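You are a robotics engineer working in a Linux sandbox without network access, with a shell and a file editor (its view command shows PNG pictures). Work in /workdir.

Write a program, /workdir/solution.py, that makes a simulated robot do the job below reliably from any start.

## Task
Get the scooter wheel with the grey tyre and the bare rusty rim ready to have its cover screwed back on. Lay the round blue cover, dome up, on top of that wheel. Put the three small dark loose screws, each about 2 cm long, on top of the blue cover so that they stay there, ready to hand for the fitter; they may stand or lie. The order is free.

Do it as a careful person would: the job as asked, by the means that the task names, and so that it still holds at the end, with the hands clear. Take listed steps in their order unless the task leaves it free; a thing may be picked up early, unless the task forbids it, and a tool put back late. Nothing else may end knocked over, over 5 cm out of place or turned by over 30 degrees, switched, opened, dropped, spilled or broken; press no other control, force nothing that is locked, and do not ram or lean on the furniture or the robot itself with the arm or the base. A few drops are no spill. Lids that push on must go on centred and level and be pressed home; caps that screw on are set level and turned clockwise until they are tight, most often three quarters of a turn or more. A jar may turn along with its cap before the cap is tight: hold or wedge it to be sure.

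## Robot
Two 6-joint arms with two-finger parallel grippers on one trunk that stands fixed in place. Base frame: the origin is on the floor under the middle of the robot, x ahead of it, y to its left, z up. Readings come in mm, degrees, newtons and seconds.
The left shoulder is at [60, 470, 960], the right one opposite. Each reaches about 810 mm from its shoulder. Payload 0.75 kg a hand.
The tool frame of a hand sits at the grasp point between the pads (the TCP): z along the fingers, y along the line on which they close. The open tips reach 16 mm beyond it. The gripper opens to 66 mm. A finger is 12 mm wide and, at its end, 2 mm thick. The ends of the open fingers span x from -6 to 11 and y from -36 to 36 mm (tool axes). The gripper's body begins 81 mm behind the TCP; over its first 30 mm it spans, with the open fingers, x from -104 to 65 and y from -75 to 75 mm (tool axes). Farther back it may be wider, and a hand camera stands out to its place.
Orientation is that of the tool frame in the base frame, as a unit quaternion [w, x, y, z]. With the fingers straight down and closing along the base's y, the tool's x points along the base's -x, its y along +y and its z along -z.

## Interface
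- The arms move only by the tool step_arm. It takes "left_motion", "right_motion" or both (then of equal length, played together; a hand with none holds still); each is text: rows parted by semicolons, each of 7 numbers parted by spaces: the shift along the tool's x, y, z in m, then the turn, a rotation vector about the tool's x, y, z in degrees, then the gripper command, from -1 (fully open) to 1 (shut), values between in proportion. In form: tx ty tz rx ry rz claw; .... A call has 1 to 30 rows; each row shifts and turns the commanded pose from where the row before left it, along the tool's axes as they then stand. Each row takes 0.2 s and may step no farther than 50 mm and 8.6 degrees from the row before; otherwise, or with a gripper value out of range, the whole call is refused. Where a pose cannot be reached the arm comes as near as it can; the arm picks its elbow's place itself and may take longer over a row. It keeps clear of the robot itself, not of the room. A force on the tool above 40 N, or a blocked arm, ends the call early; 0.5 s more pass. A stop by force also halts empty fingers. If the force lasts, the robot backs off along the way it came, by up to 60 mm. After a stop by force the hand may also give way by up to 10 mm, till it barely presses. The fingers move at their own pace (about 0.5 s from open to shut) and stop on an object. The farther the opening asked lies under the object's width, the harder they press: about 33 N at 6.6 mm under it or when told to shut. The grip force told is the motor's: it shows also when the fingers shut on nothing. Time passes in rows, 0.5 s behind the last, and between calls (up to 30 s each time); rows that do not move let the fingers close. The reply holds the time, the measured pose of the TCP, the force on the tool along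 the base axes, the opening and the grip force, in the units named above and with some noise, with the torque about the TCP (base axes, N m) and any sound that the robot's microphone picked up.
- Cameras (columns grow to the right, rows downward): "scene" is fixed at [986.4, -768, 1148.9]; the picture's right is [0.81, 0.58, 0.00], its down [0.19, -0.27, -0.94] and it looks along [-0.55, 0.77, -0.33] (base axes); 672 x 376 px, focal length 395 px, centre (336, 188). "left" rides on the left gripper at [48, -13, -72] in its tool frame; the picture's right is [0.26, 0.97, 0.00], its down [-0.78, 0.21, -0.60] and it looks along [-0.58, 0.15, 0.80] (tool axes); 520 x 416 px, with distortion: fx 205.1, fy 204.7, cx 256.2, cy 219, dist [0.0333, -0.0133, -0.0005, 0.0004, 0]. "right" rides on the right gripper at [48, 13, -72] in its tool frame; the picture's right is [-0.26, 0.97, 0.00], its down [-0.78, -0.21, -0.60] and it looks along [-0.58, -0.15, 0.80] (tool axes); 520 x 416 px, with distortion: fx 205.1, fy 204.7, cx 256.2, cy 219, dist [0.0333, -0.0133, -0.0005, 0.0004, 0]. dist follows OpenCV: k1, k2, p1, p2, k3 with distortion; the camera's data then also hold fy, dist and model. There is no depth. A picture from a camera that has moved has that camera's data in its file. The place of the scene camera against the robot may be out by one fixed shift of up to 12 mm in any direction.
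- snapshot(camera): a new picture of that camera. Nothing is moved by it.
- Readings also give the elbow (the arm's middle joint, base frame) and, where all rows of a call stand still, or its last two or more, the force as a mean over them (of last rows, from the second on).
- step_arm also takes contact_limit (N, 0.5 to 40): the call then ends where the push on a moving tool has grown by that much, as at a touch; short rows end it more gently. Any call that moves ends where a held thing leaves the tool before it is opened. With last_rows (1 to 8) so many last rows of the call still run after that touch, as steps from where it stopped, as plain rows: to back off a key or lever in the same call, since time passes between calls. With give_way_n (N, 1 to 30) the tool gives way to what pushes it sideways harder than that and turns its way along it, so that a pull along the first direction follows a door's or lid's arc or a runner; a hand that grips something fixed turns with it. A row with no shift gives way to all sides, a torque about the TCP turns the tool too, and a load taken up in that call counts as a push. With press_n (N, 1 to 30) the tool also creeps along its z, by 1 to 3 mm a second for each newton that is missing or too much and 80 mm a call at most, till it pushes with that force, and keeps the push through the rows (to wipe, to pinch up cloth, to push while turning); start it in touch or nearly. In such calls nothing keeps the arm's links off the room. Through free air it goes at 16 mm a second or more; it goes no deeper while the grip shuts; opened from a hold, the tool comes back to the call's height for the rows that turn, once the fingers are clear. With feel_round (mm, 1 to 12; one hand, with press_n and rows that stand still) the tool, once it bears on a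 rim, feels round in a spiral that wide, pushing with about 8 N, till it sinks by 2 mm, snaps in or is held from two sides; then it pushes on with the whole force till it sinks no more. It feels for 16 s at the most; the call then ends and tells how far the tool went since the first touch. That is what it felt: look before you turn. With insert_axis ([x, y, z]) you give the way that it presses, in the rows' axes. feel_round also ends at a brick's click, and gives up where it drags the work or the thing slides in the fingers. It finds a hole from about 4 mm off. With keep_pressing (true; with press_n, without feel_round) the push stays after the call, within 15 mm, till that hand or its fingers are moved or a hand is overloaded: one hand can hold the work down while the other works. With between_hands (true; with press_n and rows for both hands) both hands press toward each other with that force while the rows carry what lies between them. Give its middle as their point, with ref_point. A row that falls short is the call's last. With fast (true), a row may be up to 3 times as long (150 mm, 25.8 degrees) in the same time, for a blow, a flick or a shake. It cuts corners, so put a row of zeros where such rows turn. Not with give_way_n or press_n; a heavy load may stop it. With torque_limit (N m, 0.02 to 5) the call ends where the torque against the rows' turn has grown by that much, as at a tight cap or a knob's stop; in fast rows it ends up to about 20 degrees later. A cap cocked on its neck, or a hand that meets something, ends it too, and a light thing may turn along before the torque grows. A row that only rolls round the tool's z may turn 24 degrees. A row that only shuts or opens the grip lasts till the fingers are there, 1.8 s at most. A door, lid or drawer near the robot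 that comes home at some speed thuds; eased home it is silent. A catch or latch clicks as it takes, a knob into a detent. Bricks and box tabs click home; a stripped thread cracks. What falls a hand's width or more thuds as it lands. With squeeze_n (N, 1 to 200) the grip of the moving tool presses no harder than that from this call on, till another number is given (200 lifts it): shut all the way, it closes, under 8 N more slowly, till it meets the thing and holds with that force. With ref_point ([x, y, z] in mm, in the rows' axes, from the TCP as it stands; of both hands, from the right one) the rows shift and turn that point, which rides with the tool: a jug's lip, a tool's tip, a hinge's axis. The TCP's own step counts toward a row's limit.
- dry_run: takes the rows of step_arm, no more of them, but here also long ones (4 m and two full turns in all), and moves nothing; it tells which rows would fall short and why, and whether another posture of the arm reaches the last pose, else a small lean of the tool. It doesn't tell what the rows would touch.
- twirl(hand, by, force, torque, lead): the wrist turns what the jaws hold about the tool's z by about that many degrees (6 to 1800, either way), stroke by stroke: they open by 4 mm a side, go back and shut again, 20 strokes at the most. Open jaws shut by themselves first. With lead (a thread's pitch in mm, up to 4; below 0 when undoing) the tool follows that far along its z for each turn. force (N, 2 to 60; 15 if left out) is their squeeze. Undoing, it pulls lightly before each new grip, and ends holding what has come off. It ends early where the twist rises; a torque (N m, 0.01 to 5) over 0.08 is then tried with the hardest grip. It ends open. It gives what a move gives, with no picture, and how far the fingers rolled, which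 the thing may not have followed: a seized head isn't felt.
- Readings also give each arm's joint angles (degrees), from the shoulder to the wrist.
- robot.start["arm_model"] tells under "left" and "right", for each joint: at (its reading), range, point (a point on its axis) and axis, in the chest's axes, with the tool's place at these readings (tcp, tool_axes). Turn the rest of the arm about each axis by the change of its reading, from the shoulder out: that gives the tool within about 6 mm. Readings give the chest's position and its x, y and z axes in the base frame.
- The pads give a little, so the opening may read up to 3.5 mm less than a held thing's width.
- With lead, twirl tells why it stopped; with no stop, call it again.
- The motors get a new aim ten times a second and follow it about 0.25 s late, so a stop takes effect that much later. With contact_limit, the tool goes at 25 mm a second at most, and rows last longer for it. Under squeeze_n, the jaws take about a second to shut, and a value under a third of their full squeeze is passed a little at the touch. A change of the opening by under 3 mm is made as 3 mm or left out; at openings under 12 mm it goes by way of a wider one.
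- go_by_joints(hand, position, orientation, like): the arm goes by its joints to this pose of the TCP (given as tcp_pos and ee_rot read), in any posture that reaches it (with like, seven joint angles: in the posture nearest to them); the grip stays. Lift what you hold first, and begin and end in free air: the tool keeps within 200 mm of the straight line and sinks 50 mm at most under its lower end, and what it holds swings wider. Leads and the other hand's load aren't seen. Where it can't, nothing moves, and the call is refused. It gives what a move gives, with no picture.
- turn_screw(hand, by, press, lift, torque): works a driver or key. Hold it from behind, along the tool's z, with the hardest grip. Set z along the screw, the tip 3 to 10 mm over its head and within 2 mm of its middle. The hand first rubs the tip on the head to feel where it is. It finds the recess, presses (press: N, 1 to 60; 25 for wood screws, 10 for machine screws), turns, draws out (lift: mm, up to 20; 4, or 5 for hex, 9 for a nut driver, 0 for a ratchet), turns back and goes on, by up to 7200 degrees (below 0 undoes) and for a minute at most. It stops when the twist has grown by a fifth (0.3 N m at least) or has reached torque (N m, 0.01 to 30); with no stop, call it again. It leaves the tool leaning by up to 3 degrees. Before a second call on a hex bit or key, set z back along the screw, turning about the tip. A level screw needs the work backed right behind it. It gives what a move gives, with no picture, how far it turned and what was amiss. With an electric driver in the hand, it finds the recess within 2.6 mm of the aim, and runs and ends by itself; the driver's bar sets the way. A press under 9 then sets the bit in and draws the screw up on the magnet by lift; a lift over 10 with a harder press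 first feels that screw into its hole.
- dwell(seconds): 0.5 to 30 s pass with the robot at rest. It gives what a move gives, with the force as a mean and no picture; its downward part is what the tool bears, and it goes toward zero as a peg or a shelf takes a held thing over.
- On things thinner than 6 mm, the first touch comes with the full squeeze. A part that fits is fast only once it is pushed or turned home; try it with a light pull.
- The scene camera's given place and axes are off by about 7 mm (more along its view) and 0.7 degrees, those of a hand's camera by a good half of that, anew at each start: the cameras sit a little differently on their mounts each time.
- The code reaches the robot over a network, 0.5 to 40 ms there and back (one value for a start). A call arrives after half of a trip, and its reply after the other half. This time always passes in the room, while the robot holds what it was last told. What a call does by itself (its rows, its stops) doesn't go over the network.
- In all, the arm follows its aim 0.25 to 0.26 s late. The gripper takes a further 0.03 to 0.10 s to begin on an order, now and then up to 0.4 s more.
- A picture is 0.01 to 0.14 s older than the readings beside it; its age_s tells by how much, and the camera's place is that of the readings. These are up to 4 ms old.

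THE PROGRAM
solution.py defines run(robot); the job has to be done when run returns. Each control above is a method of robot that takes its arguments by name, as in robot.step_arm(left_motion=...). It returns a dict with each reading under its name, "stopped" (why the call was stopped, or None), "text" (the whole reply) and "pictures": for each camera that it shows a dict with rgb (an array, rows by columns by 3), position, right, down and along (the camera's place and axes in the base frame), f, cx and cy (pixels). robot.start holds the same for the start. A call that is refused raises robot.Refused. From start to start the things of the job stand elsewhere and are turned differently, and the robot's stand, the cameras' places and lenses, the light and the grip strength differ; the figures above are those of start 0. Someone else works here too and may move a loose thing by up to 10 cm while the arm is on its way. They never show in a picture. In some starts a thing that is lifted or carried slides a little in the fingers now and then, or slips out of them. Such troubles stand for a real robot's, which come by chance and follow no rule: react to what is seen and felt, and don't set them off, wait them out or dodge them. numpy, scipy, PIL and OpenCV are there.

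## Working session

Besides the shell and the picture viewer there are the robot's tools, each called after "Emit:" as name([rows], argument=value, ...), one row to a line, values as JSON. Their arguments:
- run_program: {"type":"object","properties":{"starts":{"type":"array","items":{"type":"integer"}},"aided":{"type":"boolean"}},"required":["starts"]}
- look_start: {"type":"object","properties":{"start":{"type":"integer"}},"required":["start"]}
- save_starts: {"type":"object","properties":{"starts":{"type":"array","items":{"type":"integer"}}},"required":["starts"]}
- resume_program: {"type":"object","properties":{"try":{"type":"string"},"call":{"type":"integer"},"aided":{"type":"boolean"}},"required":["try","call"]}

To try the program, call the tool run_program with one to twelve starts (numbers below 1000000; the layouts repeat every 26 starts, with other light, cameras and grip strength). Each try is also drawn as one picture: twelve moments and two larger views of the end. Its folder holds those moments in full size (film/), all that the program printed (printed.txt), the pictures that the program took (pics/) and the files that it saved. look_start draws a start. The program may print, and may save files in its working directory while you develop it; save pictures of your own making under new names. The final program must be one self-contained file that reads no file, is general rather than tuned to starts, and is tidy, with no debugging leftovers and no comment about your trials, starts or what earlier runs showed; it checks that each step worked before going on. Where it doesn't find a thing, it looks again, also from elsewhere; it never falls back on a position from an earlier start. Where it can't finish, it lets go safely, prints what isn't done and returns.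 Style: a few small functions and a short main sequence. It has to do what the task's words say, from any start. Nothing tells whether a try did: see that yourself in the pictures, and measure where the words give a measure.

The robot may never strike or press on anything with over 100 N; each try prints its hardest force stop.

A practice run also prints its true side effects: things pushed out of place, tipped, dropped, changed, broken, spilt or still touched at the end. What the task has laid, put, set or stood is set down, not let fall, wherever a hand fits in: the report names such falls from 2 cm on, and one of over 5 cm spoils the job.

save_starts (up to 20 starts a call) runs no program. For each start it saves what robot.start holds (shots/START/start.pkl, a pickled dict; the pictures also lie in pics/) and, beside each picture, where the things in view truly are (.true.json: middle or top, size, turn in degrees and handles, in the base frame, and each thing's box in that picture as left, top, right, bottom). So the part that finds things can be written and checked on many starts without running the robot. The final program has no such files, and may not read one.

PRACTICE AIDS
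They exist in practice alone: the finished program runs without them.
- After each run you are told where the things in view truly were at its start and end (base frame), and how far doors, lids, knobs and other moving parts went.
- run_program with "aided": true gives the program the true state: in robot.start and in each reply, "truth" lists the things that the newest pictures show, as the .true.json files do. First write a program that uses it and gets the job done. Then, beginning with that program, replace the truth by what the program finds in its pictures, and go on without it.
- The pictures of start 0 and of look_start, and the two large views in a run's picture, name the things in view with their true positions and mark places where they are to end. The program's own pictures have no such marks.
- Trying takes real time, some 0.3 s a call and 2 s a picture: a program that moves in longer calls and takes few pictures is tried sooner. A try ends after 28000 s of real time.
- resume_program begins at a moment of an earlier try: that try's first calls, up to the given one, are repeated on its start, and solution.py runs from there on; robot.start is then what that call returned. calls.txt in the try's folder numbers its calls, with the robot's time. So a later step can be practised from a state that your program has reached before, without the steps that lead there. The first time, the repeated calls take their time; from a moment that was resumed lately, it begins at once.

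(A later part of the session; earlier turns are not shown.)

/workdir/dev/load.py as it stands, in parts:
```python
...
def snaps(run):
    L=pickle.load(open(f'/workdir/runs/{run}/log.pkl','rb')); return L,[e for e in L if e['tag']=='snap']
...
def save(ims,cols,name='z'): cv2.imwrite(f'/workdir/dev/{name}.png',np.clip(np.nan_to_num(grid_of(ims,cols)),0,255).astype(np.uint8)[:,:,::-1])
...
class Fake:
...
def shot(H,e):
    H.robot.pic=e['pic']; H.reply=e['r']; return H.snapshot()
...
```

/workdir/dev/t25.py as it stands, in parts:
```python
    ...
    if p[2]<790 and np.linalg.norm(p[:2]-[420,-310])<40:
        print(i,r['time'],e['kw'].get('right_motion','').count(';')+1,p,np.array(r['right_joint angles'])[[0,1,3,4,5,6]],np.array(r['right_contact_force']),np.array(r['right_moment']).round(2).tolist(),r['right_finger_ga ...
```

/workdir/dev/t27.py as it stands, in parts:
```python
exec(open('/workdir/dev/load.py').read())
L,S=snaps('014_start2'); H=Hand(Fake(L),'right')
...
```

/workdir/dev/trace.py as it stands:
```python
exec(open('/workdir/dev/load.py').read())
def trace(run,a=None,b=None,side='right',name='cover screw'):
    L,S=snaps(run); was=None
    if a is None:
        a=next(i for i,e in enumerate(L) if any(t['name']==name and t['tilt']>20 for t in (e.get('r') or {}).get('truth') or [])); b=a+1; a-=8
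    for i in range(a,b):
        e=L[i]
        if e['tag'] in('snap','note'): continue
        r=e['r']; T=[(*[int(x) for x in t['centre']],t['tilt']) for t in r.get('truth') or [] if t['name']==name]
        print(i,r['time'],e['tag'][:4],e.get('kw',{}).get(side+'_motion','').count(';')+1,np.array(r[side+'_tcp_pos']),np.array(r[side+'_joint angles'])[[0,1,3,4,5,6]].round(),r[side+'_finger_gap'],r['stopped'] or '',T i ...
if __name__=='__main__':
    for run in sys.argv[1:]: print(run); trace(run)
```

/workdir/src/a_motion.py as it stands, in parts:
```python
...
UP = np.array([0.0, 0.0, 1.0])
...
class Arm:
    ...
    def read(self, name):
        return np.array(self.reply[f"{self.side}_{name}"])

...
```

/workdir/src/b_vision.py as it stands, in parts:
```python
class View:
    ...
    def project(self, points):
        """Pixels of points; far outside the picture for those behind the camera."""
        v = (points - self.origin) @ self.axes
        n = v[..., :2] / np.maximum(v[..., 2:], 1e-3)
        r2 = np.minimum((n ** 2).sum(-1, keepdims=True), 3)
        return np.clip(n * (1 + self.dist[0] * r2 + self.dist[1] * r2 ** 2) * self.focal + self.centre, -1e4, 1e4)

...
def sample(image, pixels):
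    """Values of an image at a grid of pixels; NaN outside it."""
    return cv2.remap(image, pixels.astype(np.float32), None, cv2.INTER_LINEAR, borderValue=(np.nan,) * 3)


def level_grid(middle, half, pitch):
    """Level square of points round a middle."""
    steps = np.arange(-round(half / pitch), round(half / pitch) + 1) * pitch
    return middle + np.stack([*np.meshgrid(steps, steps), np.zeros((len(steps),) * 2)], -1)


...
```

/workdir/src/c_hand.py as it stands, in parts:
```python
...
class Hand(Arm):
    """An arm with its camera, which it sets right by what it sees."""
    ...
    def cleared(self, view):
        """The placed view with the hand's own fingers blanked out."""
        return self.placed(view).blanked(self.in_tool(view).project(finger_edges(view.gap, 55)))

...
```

```bash
cd /workdir; for s in 20 21 27; do echo == $s; grep -v "align\|on cover" runs/016_start$s/log.txt | tail -n +10 | cut -c1-150; done
```

```text
== 20
[78] loose [(68, 'S', 2), (67, 'S', 2), (56, 'S', 4)]
[78]  grasp 57 12
[81]   hover 95 0.81 [-2.4  0.8] | [464, -262, 730] tilt 0
[83]   hover 45 0.81 [-0.3 -0.3] | [464, -262, 730] tilt 0
[92]   bench -1.98 | [464, -262, 730] tilt 0
[100]   grip 10.7 | [464, -262, 730] tilt 0
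[112]   down [ 4.   1.8 -1.4] 10.6 [501.  -11.5 828.3] | [503, -7, 837] tilt 37
[115]   left | [500, -12, 831] tilt 80
[139] loose [(69, 'S', 2), (58, 'S', 4), (39, 'S', 131)]
[139]  grasp 14 4
[142]   hover 95 0.83 [-1.1 -0.5] | [601, -334, 730] tilt 0
[144]   hover 45 0.25 [  0.  -10.1] | [551, -287, 725] tilt 79
[144] TROUBLE the screw is not where it was seen
[170] loose [(55, 'S', 4), (39, 'S', 119)]
[170]  grasp 75 12
[173]   hover 95 0.6 [-3.2  2.1] | [507, -259, 730] tilt 0
[175]   hover 45 0.63 [-0.8 -0.3] | [507, -259, 730] tilt 0
[184]   bench -2.22 | [507, -259, 730] tilt 0
[190]   grip 10.6 | [508, -259, 730] tilt 0
[202]   down [ 0.2  1.6 -3.3] 10.6 [535.   12.5 828.3] | [533, 16, 835] tilt 36
[205]   left | [500, -12, 831] tilt 80
[229] loose []
[229] loose [(68, 'L', 8), (38, 'L', 121)]
[229]  grasp 70 12
[232]   hover 95 0.86 [-2.1  0.5] | [551, -287, 725] tilt 79
[234]   hover 45 0.87 [-0.5 -0.3] | [551, -287, 725] tilt 79
[243]   bench -2.57 | [551, -287, 725] tilt 79
[245]   grip 10.4 | [552, -286, 725] tilt 79
[256]   down [1.2 2.8 1.2] 10.4 [533.   14.5 828.3] | [530, 20, 838] tilt 115
[259]   left | [535, 25, 829] tilt 74
[283] loose []
[283] loose [(38, 'L', 105)]
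[302] loose []
[302] loose [(38, 'L', 232)]
[302]  grasp 65 40
[305]   hover 95 0.52 [0.  4.3] | [501, -12, 831] tilt 80
[305] TROUBLE the screw is not where it was seen
[331] loose []
[331] loose [(44, 'L', 234), (42, 'L', 404), (38, 'L', 352)]
[350] loose []
[350] loose [(44, 'L', 234), (39, 'L', 403), (38, 'L', 352)]
[350]  grasp 55 52
[353]   hover 95 0.45 [-5.6 -1.6] | [501, -12, 831] tilt 80
[353] TROUBLE the screw is not where it was seen
[379] loose []
[379] loose [(41, 'L', 403)]
[398] loose []
[398] loose []
== 21
[86] loose [(71, 'S', 15), (68, 'S', 16), (66, 'S', 18)]
[86]  grasp 48 12
[89]   hover 95 0.86 [-2.1  0.3] | [511, -227, 730] tilt 0
[91]   hover 45 0.14 [-12.9  -5.6] | [563, -231, 730] tilt 0
[91] TROUBLE the screw is not where it was seen
[117] loose [(68, 'S', 16), (67, 'S', 16)]
[117]  grasp 66 12
[120]   hover 95 0.81 [-2.7  1.3] | [563, -231, 730] tilt 0
[122]   hover 45 0.86 [-0.3 -0.8] | [563, -231, 730] tilt 0
[131]   bench -1.7 | [563, -231, 730] tilt 0
[136]   grip 10.6 | [563, -231, 730] tilt 0
[148]   down [ 0.9  1.8 -2.7] 10.6 [556.5  38.1 828.9] | [549, 32, 836] tilt 37
[151]   left | [545, 28, 830] tilt 83
[175] loose [(67, 'S', 17)]
[175]  grasp 18 24
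[178]   hover 95 0.83 [-1.3 -2.1] | [651, -282, 730] tilt 0
[180]   hover 45 0.86 [ 0.3 -0.5] | [651, -282, 730] tilt 0
[189]   bench -0.41 | [651, -282, 730] tilt 0
[201]   grip 10.6 | [651, -282, 730] tilt 0
[213]   down [ 1.4  1.3 -2.9] 10.6 [558.5  68.1 828.9] | [553, 62, 836] tilt 25
[216]   left | [551, 56, 830] tilt 76
[240] loose []
[240] loose [(48, 'L', 11)]
[259] loose []
[259] loose [(48, 'L', 11)]
[259]  grasp 69 20
[262]   hover 95 0.57 [-2.4 -0.3] | [573, -195, 725] tilt 79
[264]   hover 45 0.55 [-0.3  0.1] | [573, -195, 725] tilt 79
[273]   bench -0.89 | [573, -195, 725] tilt 79
[283] TROUBLE stopped in row 3 (right hand): the force on the tool passed its limit at 40 N (the readings are from after the stop); the commanded pose
[309] loose []
[309] loose [(49, 'L', 11)]
[328] loose []
[328] loose [(49, 'L', 11)]
[328]  grasp 49 32
[331]   hover 95 0.58 [-2.7 -1.1] | [573, -195, 725] tilt 79
[333]   hover 45 0.55 [0.6 0. ] | [573, -195, 725] tilt 79
[343]   bench 0.24 | [573, -196, 725] tilt 79
[344] TROUBLE the screw is not between the fingers
[370] loose []
[370] loose []
[389] loose []
[389] loose []
== 27
[78] loose [(71, 'S', 6), (67, 'S', 5), (60, 'S', 6)]
[78]  grasp 36 12
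[81]   hover 95 0.86 [-2.4 -0.3] | [469, -266, 730] tilt 0
[83]   hover 45 0.92 [-0.8 -0.3] | [469, -266, 730] tilt 0
[92]   bench -1.65 | [469, -266, 730] tilt 0
[97]   grip 10.7 | [471, -267, 730] tilt 2
[107]   down [-0.6  1.  -1.1] 10.7 [552.9 -17.9 828.5] | [547, -15, 836] tilt 36
[110]   left | [543, -20, 830] tilt 83
[134] loose [(66, 'S', 5), (59, 'S', 5)]
[134]  grasp 58 12
[137]   hover 95 0.85 [-1.6 -0.8] | [584, -294, 730] tilt 0
[139]   hover 45 0.89 [-0.8 -0.3] | [584, -294, 730] tilt 0
[148]   bench -2.65 | [584, -294, 730] tilt 0
[155]   grip 10.7 | [583, -294, 730] tilt 1
[167]   down [ 3.8  1.4 -3.2] 10.7 [556.9   8.1 828.5] | [556, 12, 835] tilt 37
[170]   left | [553, 12, 830] tilt 76
[194] loose [(61, 'S', 6)]
[194]  grasp 11 32
[197]   hover 95 0.8 [-1.9 -0.8] | [692, -338, 730] tilt 0
[199]   hover 45 0.85 [0. 0.] | [692, -338, 730] tilt 0
[207]   bench -0.56 | [692, -338, 730] tilt 0
[213]   grip 10.7 | [692, -338, 730] tilt 0
[224]   down [-0.7  1.7 -2.6] 10.4 [586.9  14.1 828.5] | [581, 18, 836] tilt 16
[227]   left | [571, 21, 830] tilt 78
[251] loose []
[251] loose [(39, 'L', 142), (39, 'L', 91), (38, 'L', 81), (38, 'L', 67)]
[270] loose []
[270] loose [(39, 'L', 235), (39, 'L', 354)]
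[270] TROUBLE a screw is out of reach
[296] loose []
[296] loose [(44, 'L', 354), (43, 'L', 405), (41, 'L', 425)]
[315] loose []
[315] loose [(44, 'L', 354), (39, 'L', 404)]
[315] TROUBLE a screw is out of reach
[341] loose []
[341] loose [(44, 'L', 405), (39, 'L', 424)]
[360] loose []
[360] loose []
```

```bash
cd /workdir; ls -la runs/016_start19/log.pkl; dmesg 2>/dev/null | tail -5 | cut -c1-220; python - <<'E'
exec(open('/workdir/dev/trace.py').read().split("if __name__")[0])
trace('016_start20',196,211)
L,S=snaps('016_start20'); print({k:type(v) for k,v in L[200]['r'].items()}.keys(), L[200]['r']['pictures'].keys())
E
```

```text
-rw-r--r-- 1 agent agent 50844290 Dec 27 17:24 runs/016_start19/log.pkl
196 271.6 step 4 [ 527.7    7.2  858.4] [46. 45. 74. -0. 13.  2.] 10.6  [(533, 15, 842, 36), (500, -12, 831, 80), (551, -287, 725, 79)]
197 273.0 step 4 [ 527.6    7.2  854.6] [46. 45. 74. -0. 12.  2.] 10.6  [(533, 15, 838, 36), (500, -12, 831, 80), (551, -287, 725, 79)]
198 274.3 step 4 [ 527.7    7.2  851.8] [46. 45. 74. -0. 12.  2.] 10.6  [(533, 15, 835, 36), (500, -12, 831, 80), (551, -287, 725, 79)]
199 275.8 step 4 [ 528.     7.7  851.6] [ 46.  45.  74.   1.  12.   0.] 10.6  [(533, 16, 835, 36), (500, -12, 831, 80), (551, -287, 725, 79)]
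200 277.1 step 4 [ 528.2    7.8  851.3] [45. 46. 74.  3. 12. -1.] 10.6  
201 278.1 step 2 [ 528.2    7.9  851.4] [45. 46. 74.  5. 12. -4.] 10.6  
202 279.8 step 3 [ 528.2    7.9  851.5] [45. 46. 74.  5. 12. -4.] 14.6  [(531, 17, 830, 76), (500, -12, 831, 80), (551, -287, 725, 79)]
203 281.2 step 3 [ 528.3    7.8  851.4] [45. 46. 74.  5. 12. -4.] 21.6  [(530, 19, 830, 76), (500, -12, 831, 80), (551, -287, 725, 79)]
204 283.3 step 8 [ 526.2    7.3  868.9] [ 46.  44.  73.   1.  16.   1.] 21.6  [(542, 96, 816, 74), (500, -12, 831, 80), (551, -287, 725, 79)]
205 284.9 step 5 [ 525.8    7.3  892.4] [ 46.  42.  72.   1.  20.   1.] 21.6  
206 287.4 step 10 [457.1 -43.9 936.8] [ 52.  28.  81. -23.  40.  42.] 66.0  
208 290.7 step 13 [491.9 -80.  933. ] [ 37.  28.  82.  25.  40. -41.] 66.0  
dict_keys(['stopped', 'text', 'time', 'left_tcp_pos', 'left_ee_rot', 'left_contact_force', 'left_moment', 'left_finger_gap', 'left_grip_force', 'left_joint angles', 'left_elbow', 'right_tcp_pos', 'right_ee_rot', 'right_contact_force', 'right_moment', 'right_finger_gap', 'right_grip_force', 'right_joint angles', 'right_elbow', "right joints allow a turn about the tool's z of", 'chest position', 'chest axes', 'truth', 'pictures']) dict_keys([])
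```

```bash
cd /workdir; grep -A14 "grasp 69 20" runs/016_start21/log.txt | cut -c1-120; grep "on cover" runs/016_start27/log.txt | head -8; python - <<'E'
exec(open('/workdir/dev/load.py').read())
L,S=snaps('016_start21')
for i in range(263,286):
    e=L[i]
    if e['tag'] in('snap','note','start'): continue
    r=e['r']; p=np.array(r['right_tcp_pos'])
    print(i,e['kw'].get('right_motion','').count(';')+1,p,np.array(r['right_joint angles'])[[0,1,3,4,5,6]].round(),np.array(r['right_contact_force']),np.array(r['right_moment']).round(2).tolist())
idx=[i for i in (261,263,273,276,279,330,332,343) ]
ims=[]
for i in range(255,346):
    if L[i]['tag']=='snap' and L[i]['r']['right_finger_gap']<40:
        im=L[i]['pic']['rgb'][20:300,100:420].astype(np.float32); im=np.ascontiguousarray(np.clip(255*(im/255)**.6,0,255).astype(np.uint8)); cv2.putText(im,str(i),(4,16),0,.55,(255,255,0),1); ims.append(im)
save(ims,4)
E
```

```text
[259]  grasp 69 20
[262]   hover 95 0.57 [-2.4 -0.3] | [573, -195, 725] tilt 79
[264]   hover 45 0.55 [-0.3  0.1] | [573, -195, 725] tilt 79
[273]   bench -0.89 | [573, -195, 725] tilt 79
[274]   align 0.58 [-4.2  2.5  1.1] | [573, -195, 725] tilt 79
[283] TROUBLE stopped in row 3 (right hand): the force on the tool passed its limit at 40 N (the readings are from after
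[290] on cover [112 169]
[290] on cover [196 205]
[309] loose []
[309] loose [(49, 'L', 11)]
[328] loose []
[328] loose [(49, 'L', 11)]
[328]  grasp 49 32
[331]   hover 95 0.58 [-2.7 -1.1] | [573, -195, 725] tilt 79
[333]   hover 45 0.55 [0.6 0. ] | [573, -195, 725] tilt 79
[115] on cover [166]
[115] on cover [214]
[175] on cover [164 170]
[175] on cover [210 222]
[232] on cover [166 423]
[232] on cover [211 463]
[277] on cover [163 418]
[277] on cover [220 481]
264 8 [ 566.4 -207.5  760.4] [ 23.  52.  68.  17.  52. -56.] [-14.6  -6.5   5.1] [-0.23, 0.28, 0.18]
265 8 [ 567.6 -203.5  746.4] [ 23.  54.  66.  17.  51. -56.] [-14.4  -5.9   5.6] [-0.2, 0.25, 0.17]
266 4 [ 567.  -203.4  742.6] [ 23.  54.  66.  17.  50. -56.] [-19.1  -9.3   7. ] [-0.01, 0.2, 0.09]
267 4 [ 567.6 -203.2  741.8] [ 23.  54.  66.  17.  50. -56.] [-17.   -8.4   8.4] [-0.03, 0.32, 0.19]
268 4 [ 567.8 -203.9  738.2] [ 23.  55.  66.  17.  50. -57.] [-23.7 -11.4   8.6] [0.19, 0.11, 0.07]
269 4 [ 568.8 -204.3  736.7] [ 23.  55.  66.  17.  50. -57.] [-20.8 -11.6  10.8] [0.2, 0.22, 0.17]
270 4 [ 569.7 -204.3  735.1] [ 23.  55.  66.  18.  50. -57.] [-21.5 -11.5  11. ] [0.16, 0.19, 0.15]
271 4 [ 570.  -204.4  735.1] [ 23.  55.  66.  18.  50. -57.] [-15.2  -9.7  14.5] [0.1, 0.51, 0.33]
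272 2 [ 570.1 -204.1  735. ] [ 23.  56.  65.  17.  50. -57.] [-27.1 -13.3   8.7] [0.5, -0.49, 0.05]
274 5 [ 569.9 -204.6  737.5] [ 23.  56.  64.  16.  52. -56.] [-7.1 -5.7 -6.9] [0.24, -0.3, -0.04]
275 5 [ 569.9 -204.6  737.7] [ 23.  56.  64.  16.  51. -56.] [23.   4.1 -9.8] [-0.1, 0.26, 0.31]
276 5 [ 569.9 -204.5  737.8] [ 23.  56.  64.  17.  51. -56.] [ 13.9  -0.4 -10.8] [0.05, -0.43, 0.22]
277 5 [ 570.1 -204.5  738.2] [ 23.  56.  64.  17.  52. -56.] [  8.8  -4.1 -13. ] [0.25, -0.28, 0.09]
278 5 [ 570.  -204.5  738.6] [ 23.  56.  65.  17.  52. -56.] [ 16.8  -1.1 -11.9] [-0.07, 0.05, 0.33]
279 5 [ 570.  -204.3  739. ] [ 23.  56.  65.  17.  52. -56.] [  9.   -6.5 -14.6] [0.43, -0.46, 0.08]
280 2 [ 569.8 -204.2  739.4] [ 23.  56.  64.  17.  52. -56.] [ -1.1 -11.3 -13.3] [0.34, -0.4, 0.06]
281 2 [ 570.1 -204.3  739.7] [ 23.  55.  64.  17.  52. -56.] [  2.6  -9.8 -14. ] [0.1, -0.16, 0.26]
282 6 [ 571.5 -204.   740.3] [ 23.  56.  64.  17.  52. -57.] [ 6.9  2.  -1.6] [-0.04, 0.31, 0.1]
283 4 [ 571.4 -204.1  740.2] [ 23.  56.  64.  17.  52. -57.] [ 6.5  2.3 -0.2] [-0.02, 0.32, 0.12]
284 10 [ 574.4 -216.3  811.8] [ 22.  46.  68.  17.  55. -57.] [22.4  8.9 -6.5] [0.15, -0.27, -0.14]
285 7 [ 577.7 -218.4  898.4] [ 21.  39.  64.  15.  64. -53.] [-1.2 -0.7 -8.8] [0.19, -0.27, -0.08]
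```

View /workdir/dev/z.png

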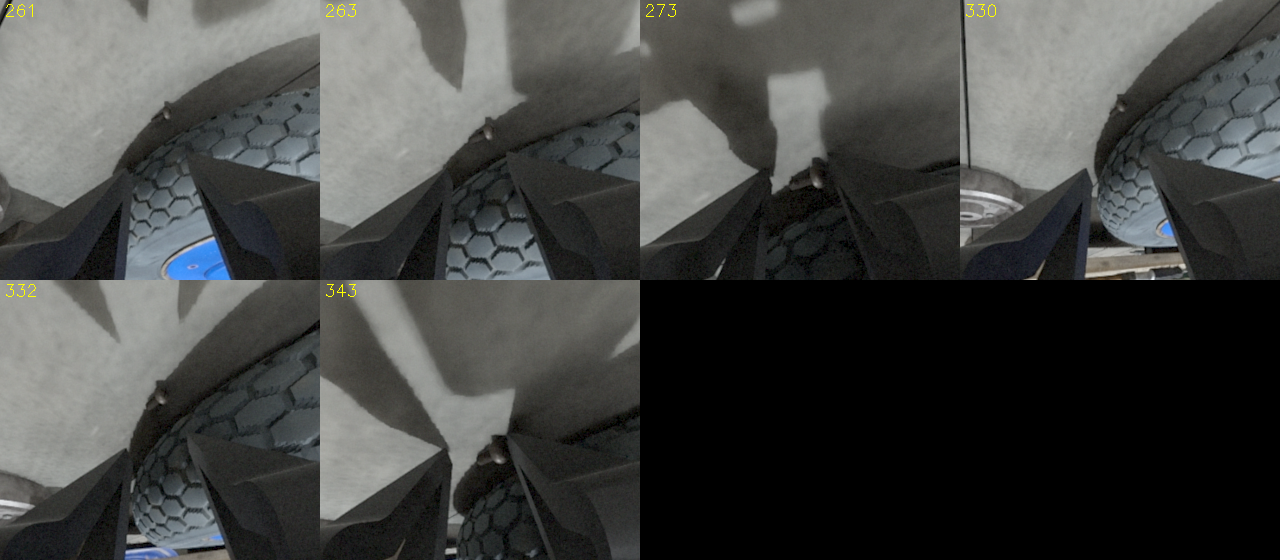

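```bash
cd /workdir; cat > dev/t28.py <<'E'
exec(open('/workdir/dev/load.py').read())
ims=[]
for run in ('016_start20','016_start27'):
    L,S=snaps(run); H=Hand(Fake(L),'right'); n=next(e for e in L if e['tag']=='note'); H.lens,H.offset=n['lens'],n['offset']; rim=n['a'][0]
    idx=[i for i,e in enumerate(L) if e['tag']=='note' and e['what']=='sweep']
    sn=[i for i in range(len(L)) if L[i]['tag']=='snap']
    k=idx[{'016_start20':4,'016_start27':3}[run]]
    two=[i for i in sn if i<k][-2:]
    for i in two:
        v=H.cleared(shot(H,L[i])); g=level_grid(rim+18*UP,150,.7)
        ims.append(np.nan_to_num(sample(v.rgb,v.project(g)))[::-1])
    ims.append(L[two[0]]['pic']['rgb'][:,45:474].astype(np.float32))
save(ims,3)
E
python dev/t28.py
```

```text
(no output)
```

View /workdir/dev/z.png

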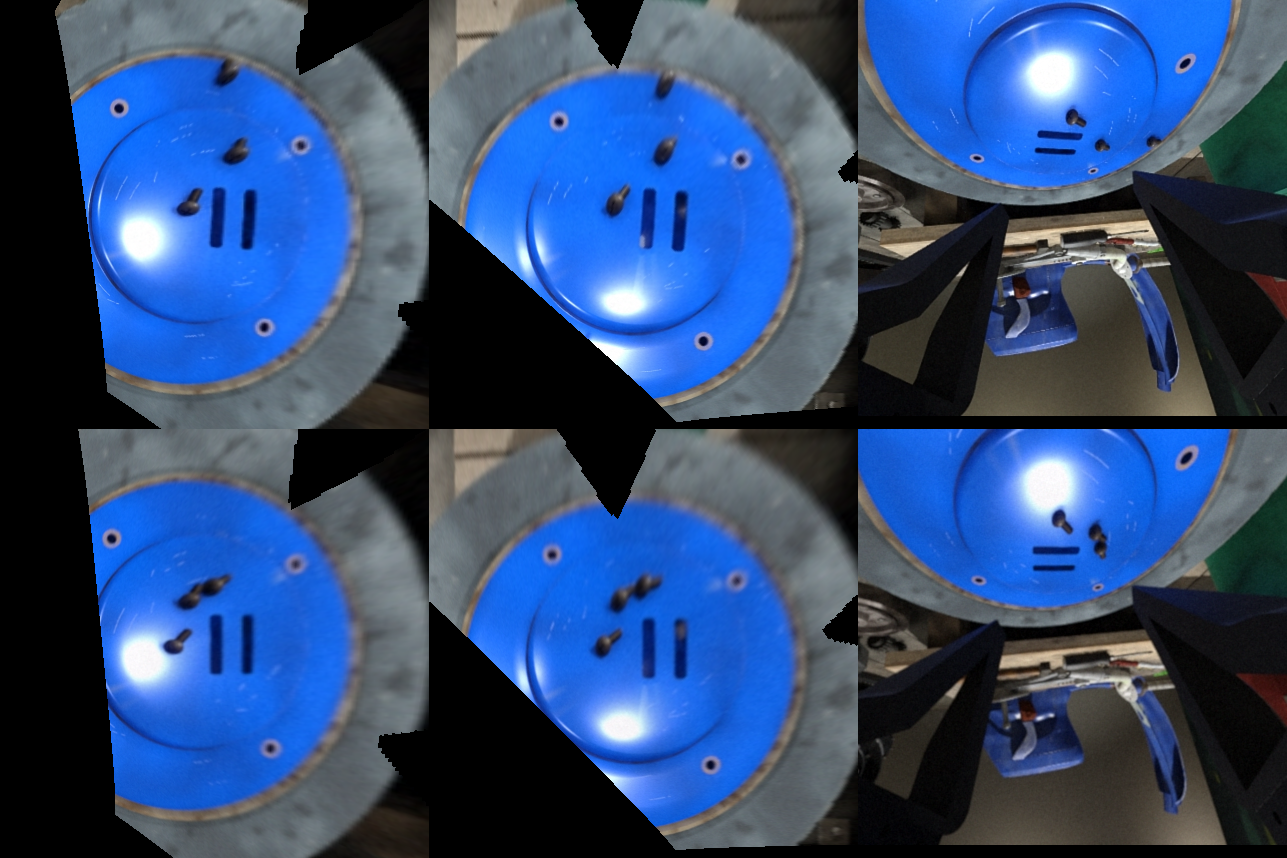

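```bash
cd /workdir; grep -B9 -A3 "missed" runs/014_start9/printed.txt | cut -c1-120; python - <<'E'
exec(open('/workdir/dev/load.py').read())
L,S=snaps('014_start9')
k=next(i for i,e in enumerate(L) if e['tag']=='step_arm' and e['r']['right_finger_gap']<2)
ims=[]
for i in range(k-9,k+2):
    e=L[i]
    if e['tag']=='snap':
        im=L[i]['pic']['rgb'][70:270,150:370].astype(np.float32); ims.append(cv2.resize(255*(im/255)**.6,None,fx=2,fy=2,interpolation=cv2.INTER_CUBIC))
    if e['tag'] in('snap','note','start'): continue
    r=e['r']; p=np.array(r['right_tcp_pos'])
    print(i,e['kw'].get('right_motion','').count(';')+1,p,np.array(r['right_joint angles'])[[0,1,3,4,5,6]].round(),np.array(r['right_contact_force']),r['right_finger_gap'],[(t['centre'],t['yaw']) for t in r['truth'] if t['name']=='cover screw' and t['centre'][2]<728])
save(ims,3)
E
```

```text
on cover [227 233]
loose []
loose [(69, 'L', 10), (41, 'L', 144)]
 grasp 138 8
  hover 95 0.86 [-5.6 -0.8] | [462, -337, 725] tilt 79
  hover 45 0.86 [ 0.  -0.3] | [462, -337, 725] tilt 79
  bench -0.99 | [462, -337, 725] tilt 79
  align 0.72 [-0.9 -1.5 -0.4] | [462, -337, 725] tilt 79
  grip 0.0 | [454, -372, 725] tilt 79
TROUBLE the fingers missed the screw
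on cover [188 211]
on cover [236 230]
loose []
240 7 [ 468.7 -345.6  761.6] [  15.   37.   96.    6.   53. -124.] [ 2.4  0.2  5.8] 29.6 [([462.0, -337.0, 725.0], 72.0)]
241 8 [ 466.7 -343.9  748.6] [  15.   38.   97.    6.   51. -124.] [ 2.4 -0.7  4.9] 29.6 [([462.0, -337.0, 725.0], 72.0)]
242 4 [ 467.1 -343.4  745.5] [  15.   39.   97.    6.   50. -124.] [ 4.  -0.1  4.4] 29.6 [([462.0, -337.0, 725.0], 72.0)]
243 4 [ 466.8 -343.3  742.7] [  15.   39.   97.    6.   50. -124.] [ 3.3  0.7  5.8] 29.6 [([462.0, -337.0, 725.0], 72.0)]
244 4 [ 466.4 -343.4  739.5] [  15.   39.   97.    6.   49. -124.] [ 2.6 -0.9  5.6] 29.6 [([462.0, -337.0, 725.0], 72.0)]
245 4 [ 465.9 -343.6  736.2] [  15.   40.   97.    6.   49. -124.] [ 1.1 -0.4  6.8] 29.8 [([462.0, -337.0, 725.0], 72.0)]
246 4 [ 466.1 -343.5  736.1] [  15.   40.   97.    6.   49. -124.] [ 0.  -1.2 11.5] 30.2 [([462.0, -337.0, 725.0], 72.0)]
247 2 [ 466.1 -343.5  736.1] [  15.   40.   97.    6.   49. -124.] [ 0.  -0.6  9.2] 30.2 [([462.0, -337.0, 725.0], 72.0)]
249 6 [ 464.9 -345.4  736.1] [  15.   40.   97.    6.   49. -124.] [-5.1 -3.8  8.5] 0.0 [([454.0, -372.0, 725.0], -52.0)]
250 8 [ 463.7 -345.   758.9] [  15.   36.   98.    6.   51. -124.] [14.1  3.5 -9.3] 0.0 [([454.0, -372.0, 725.0], -52.0)]
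```

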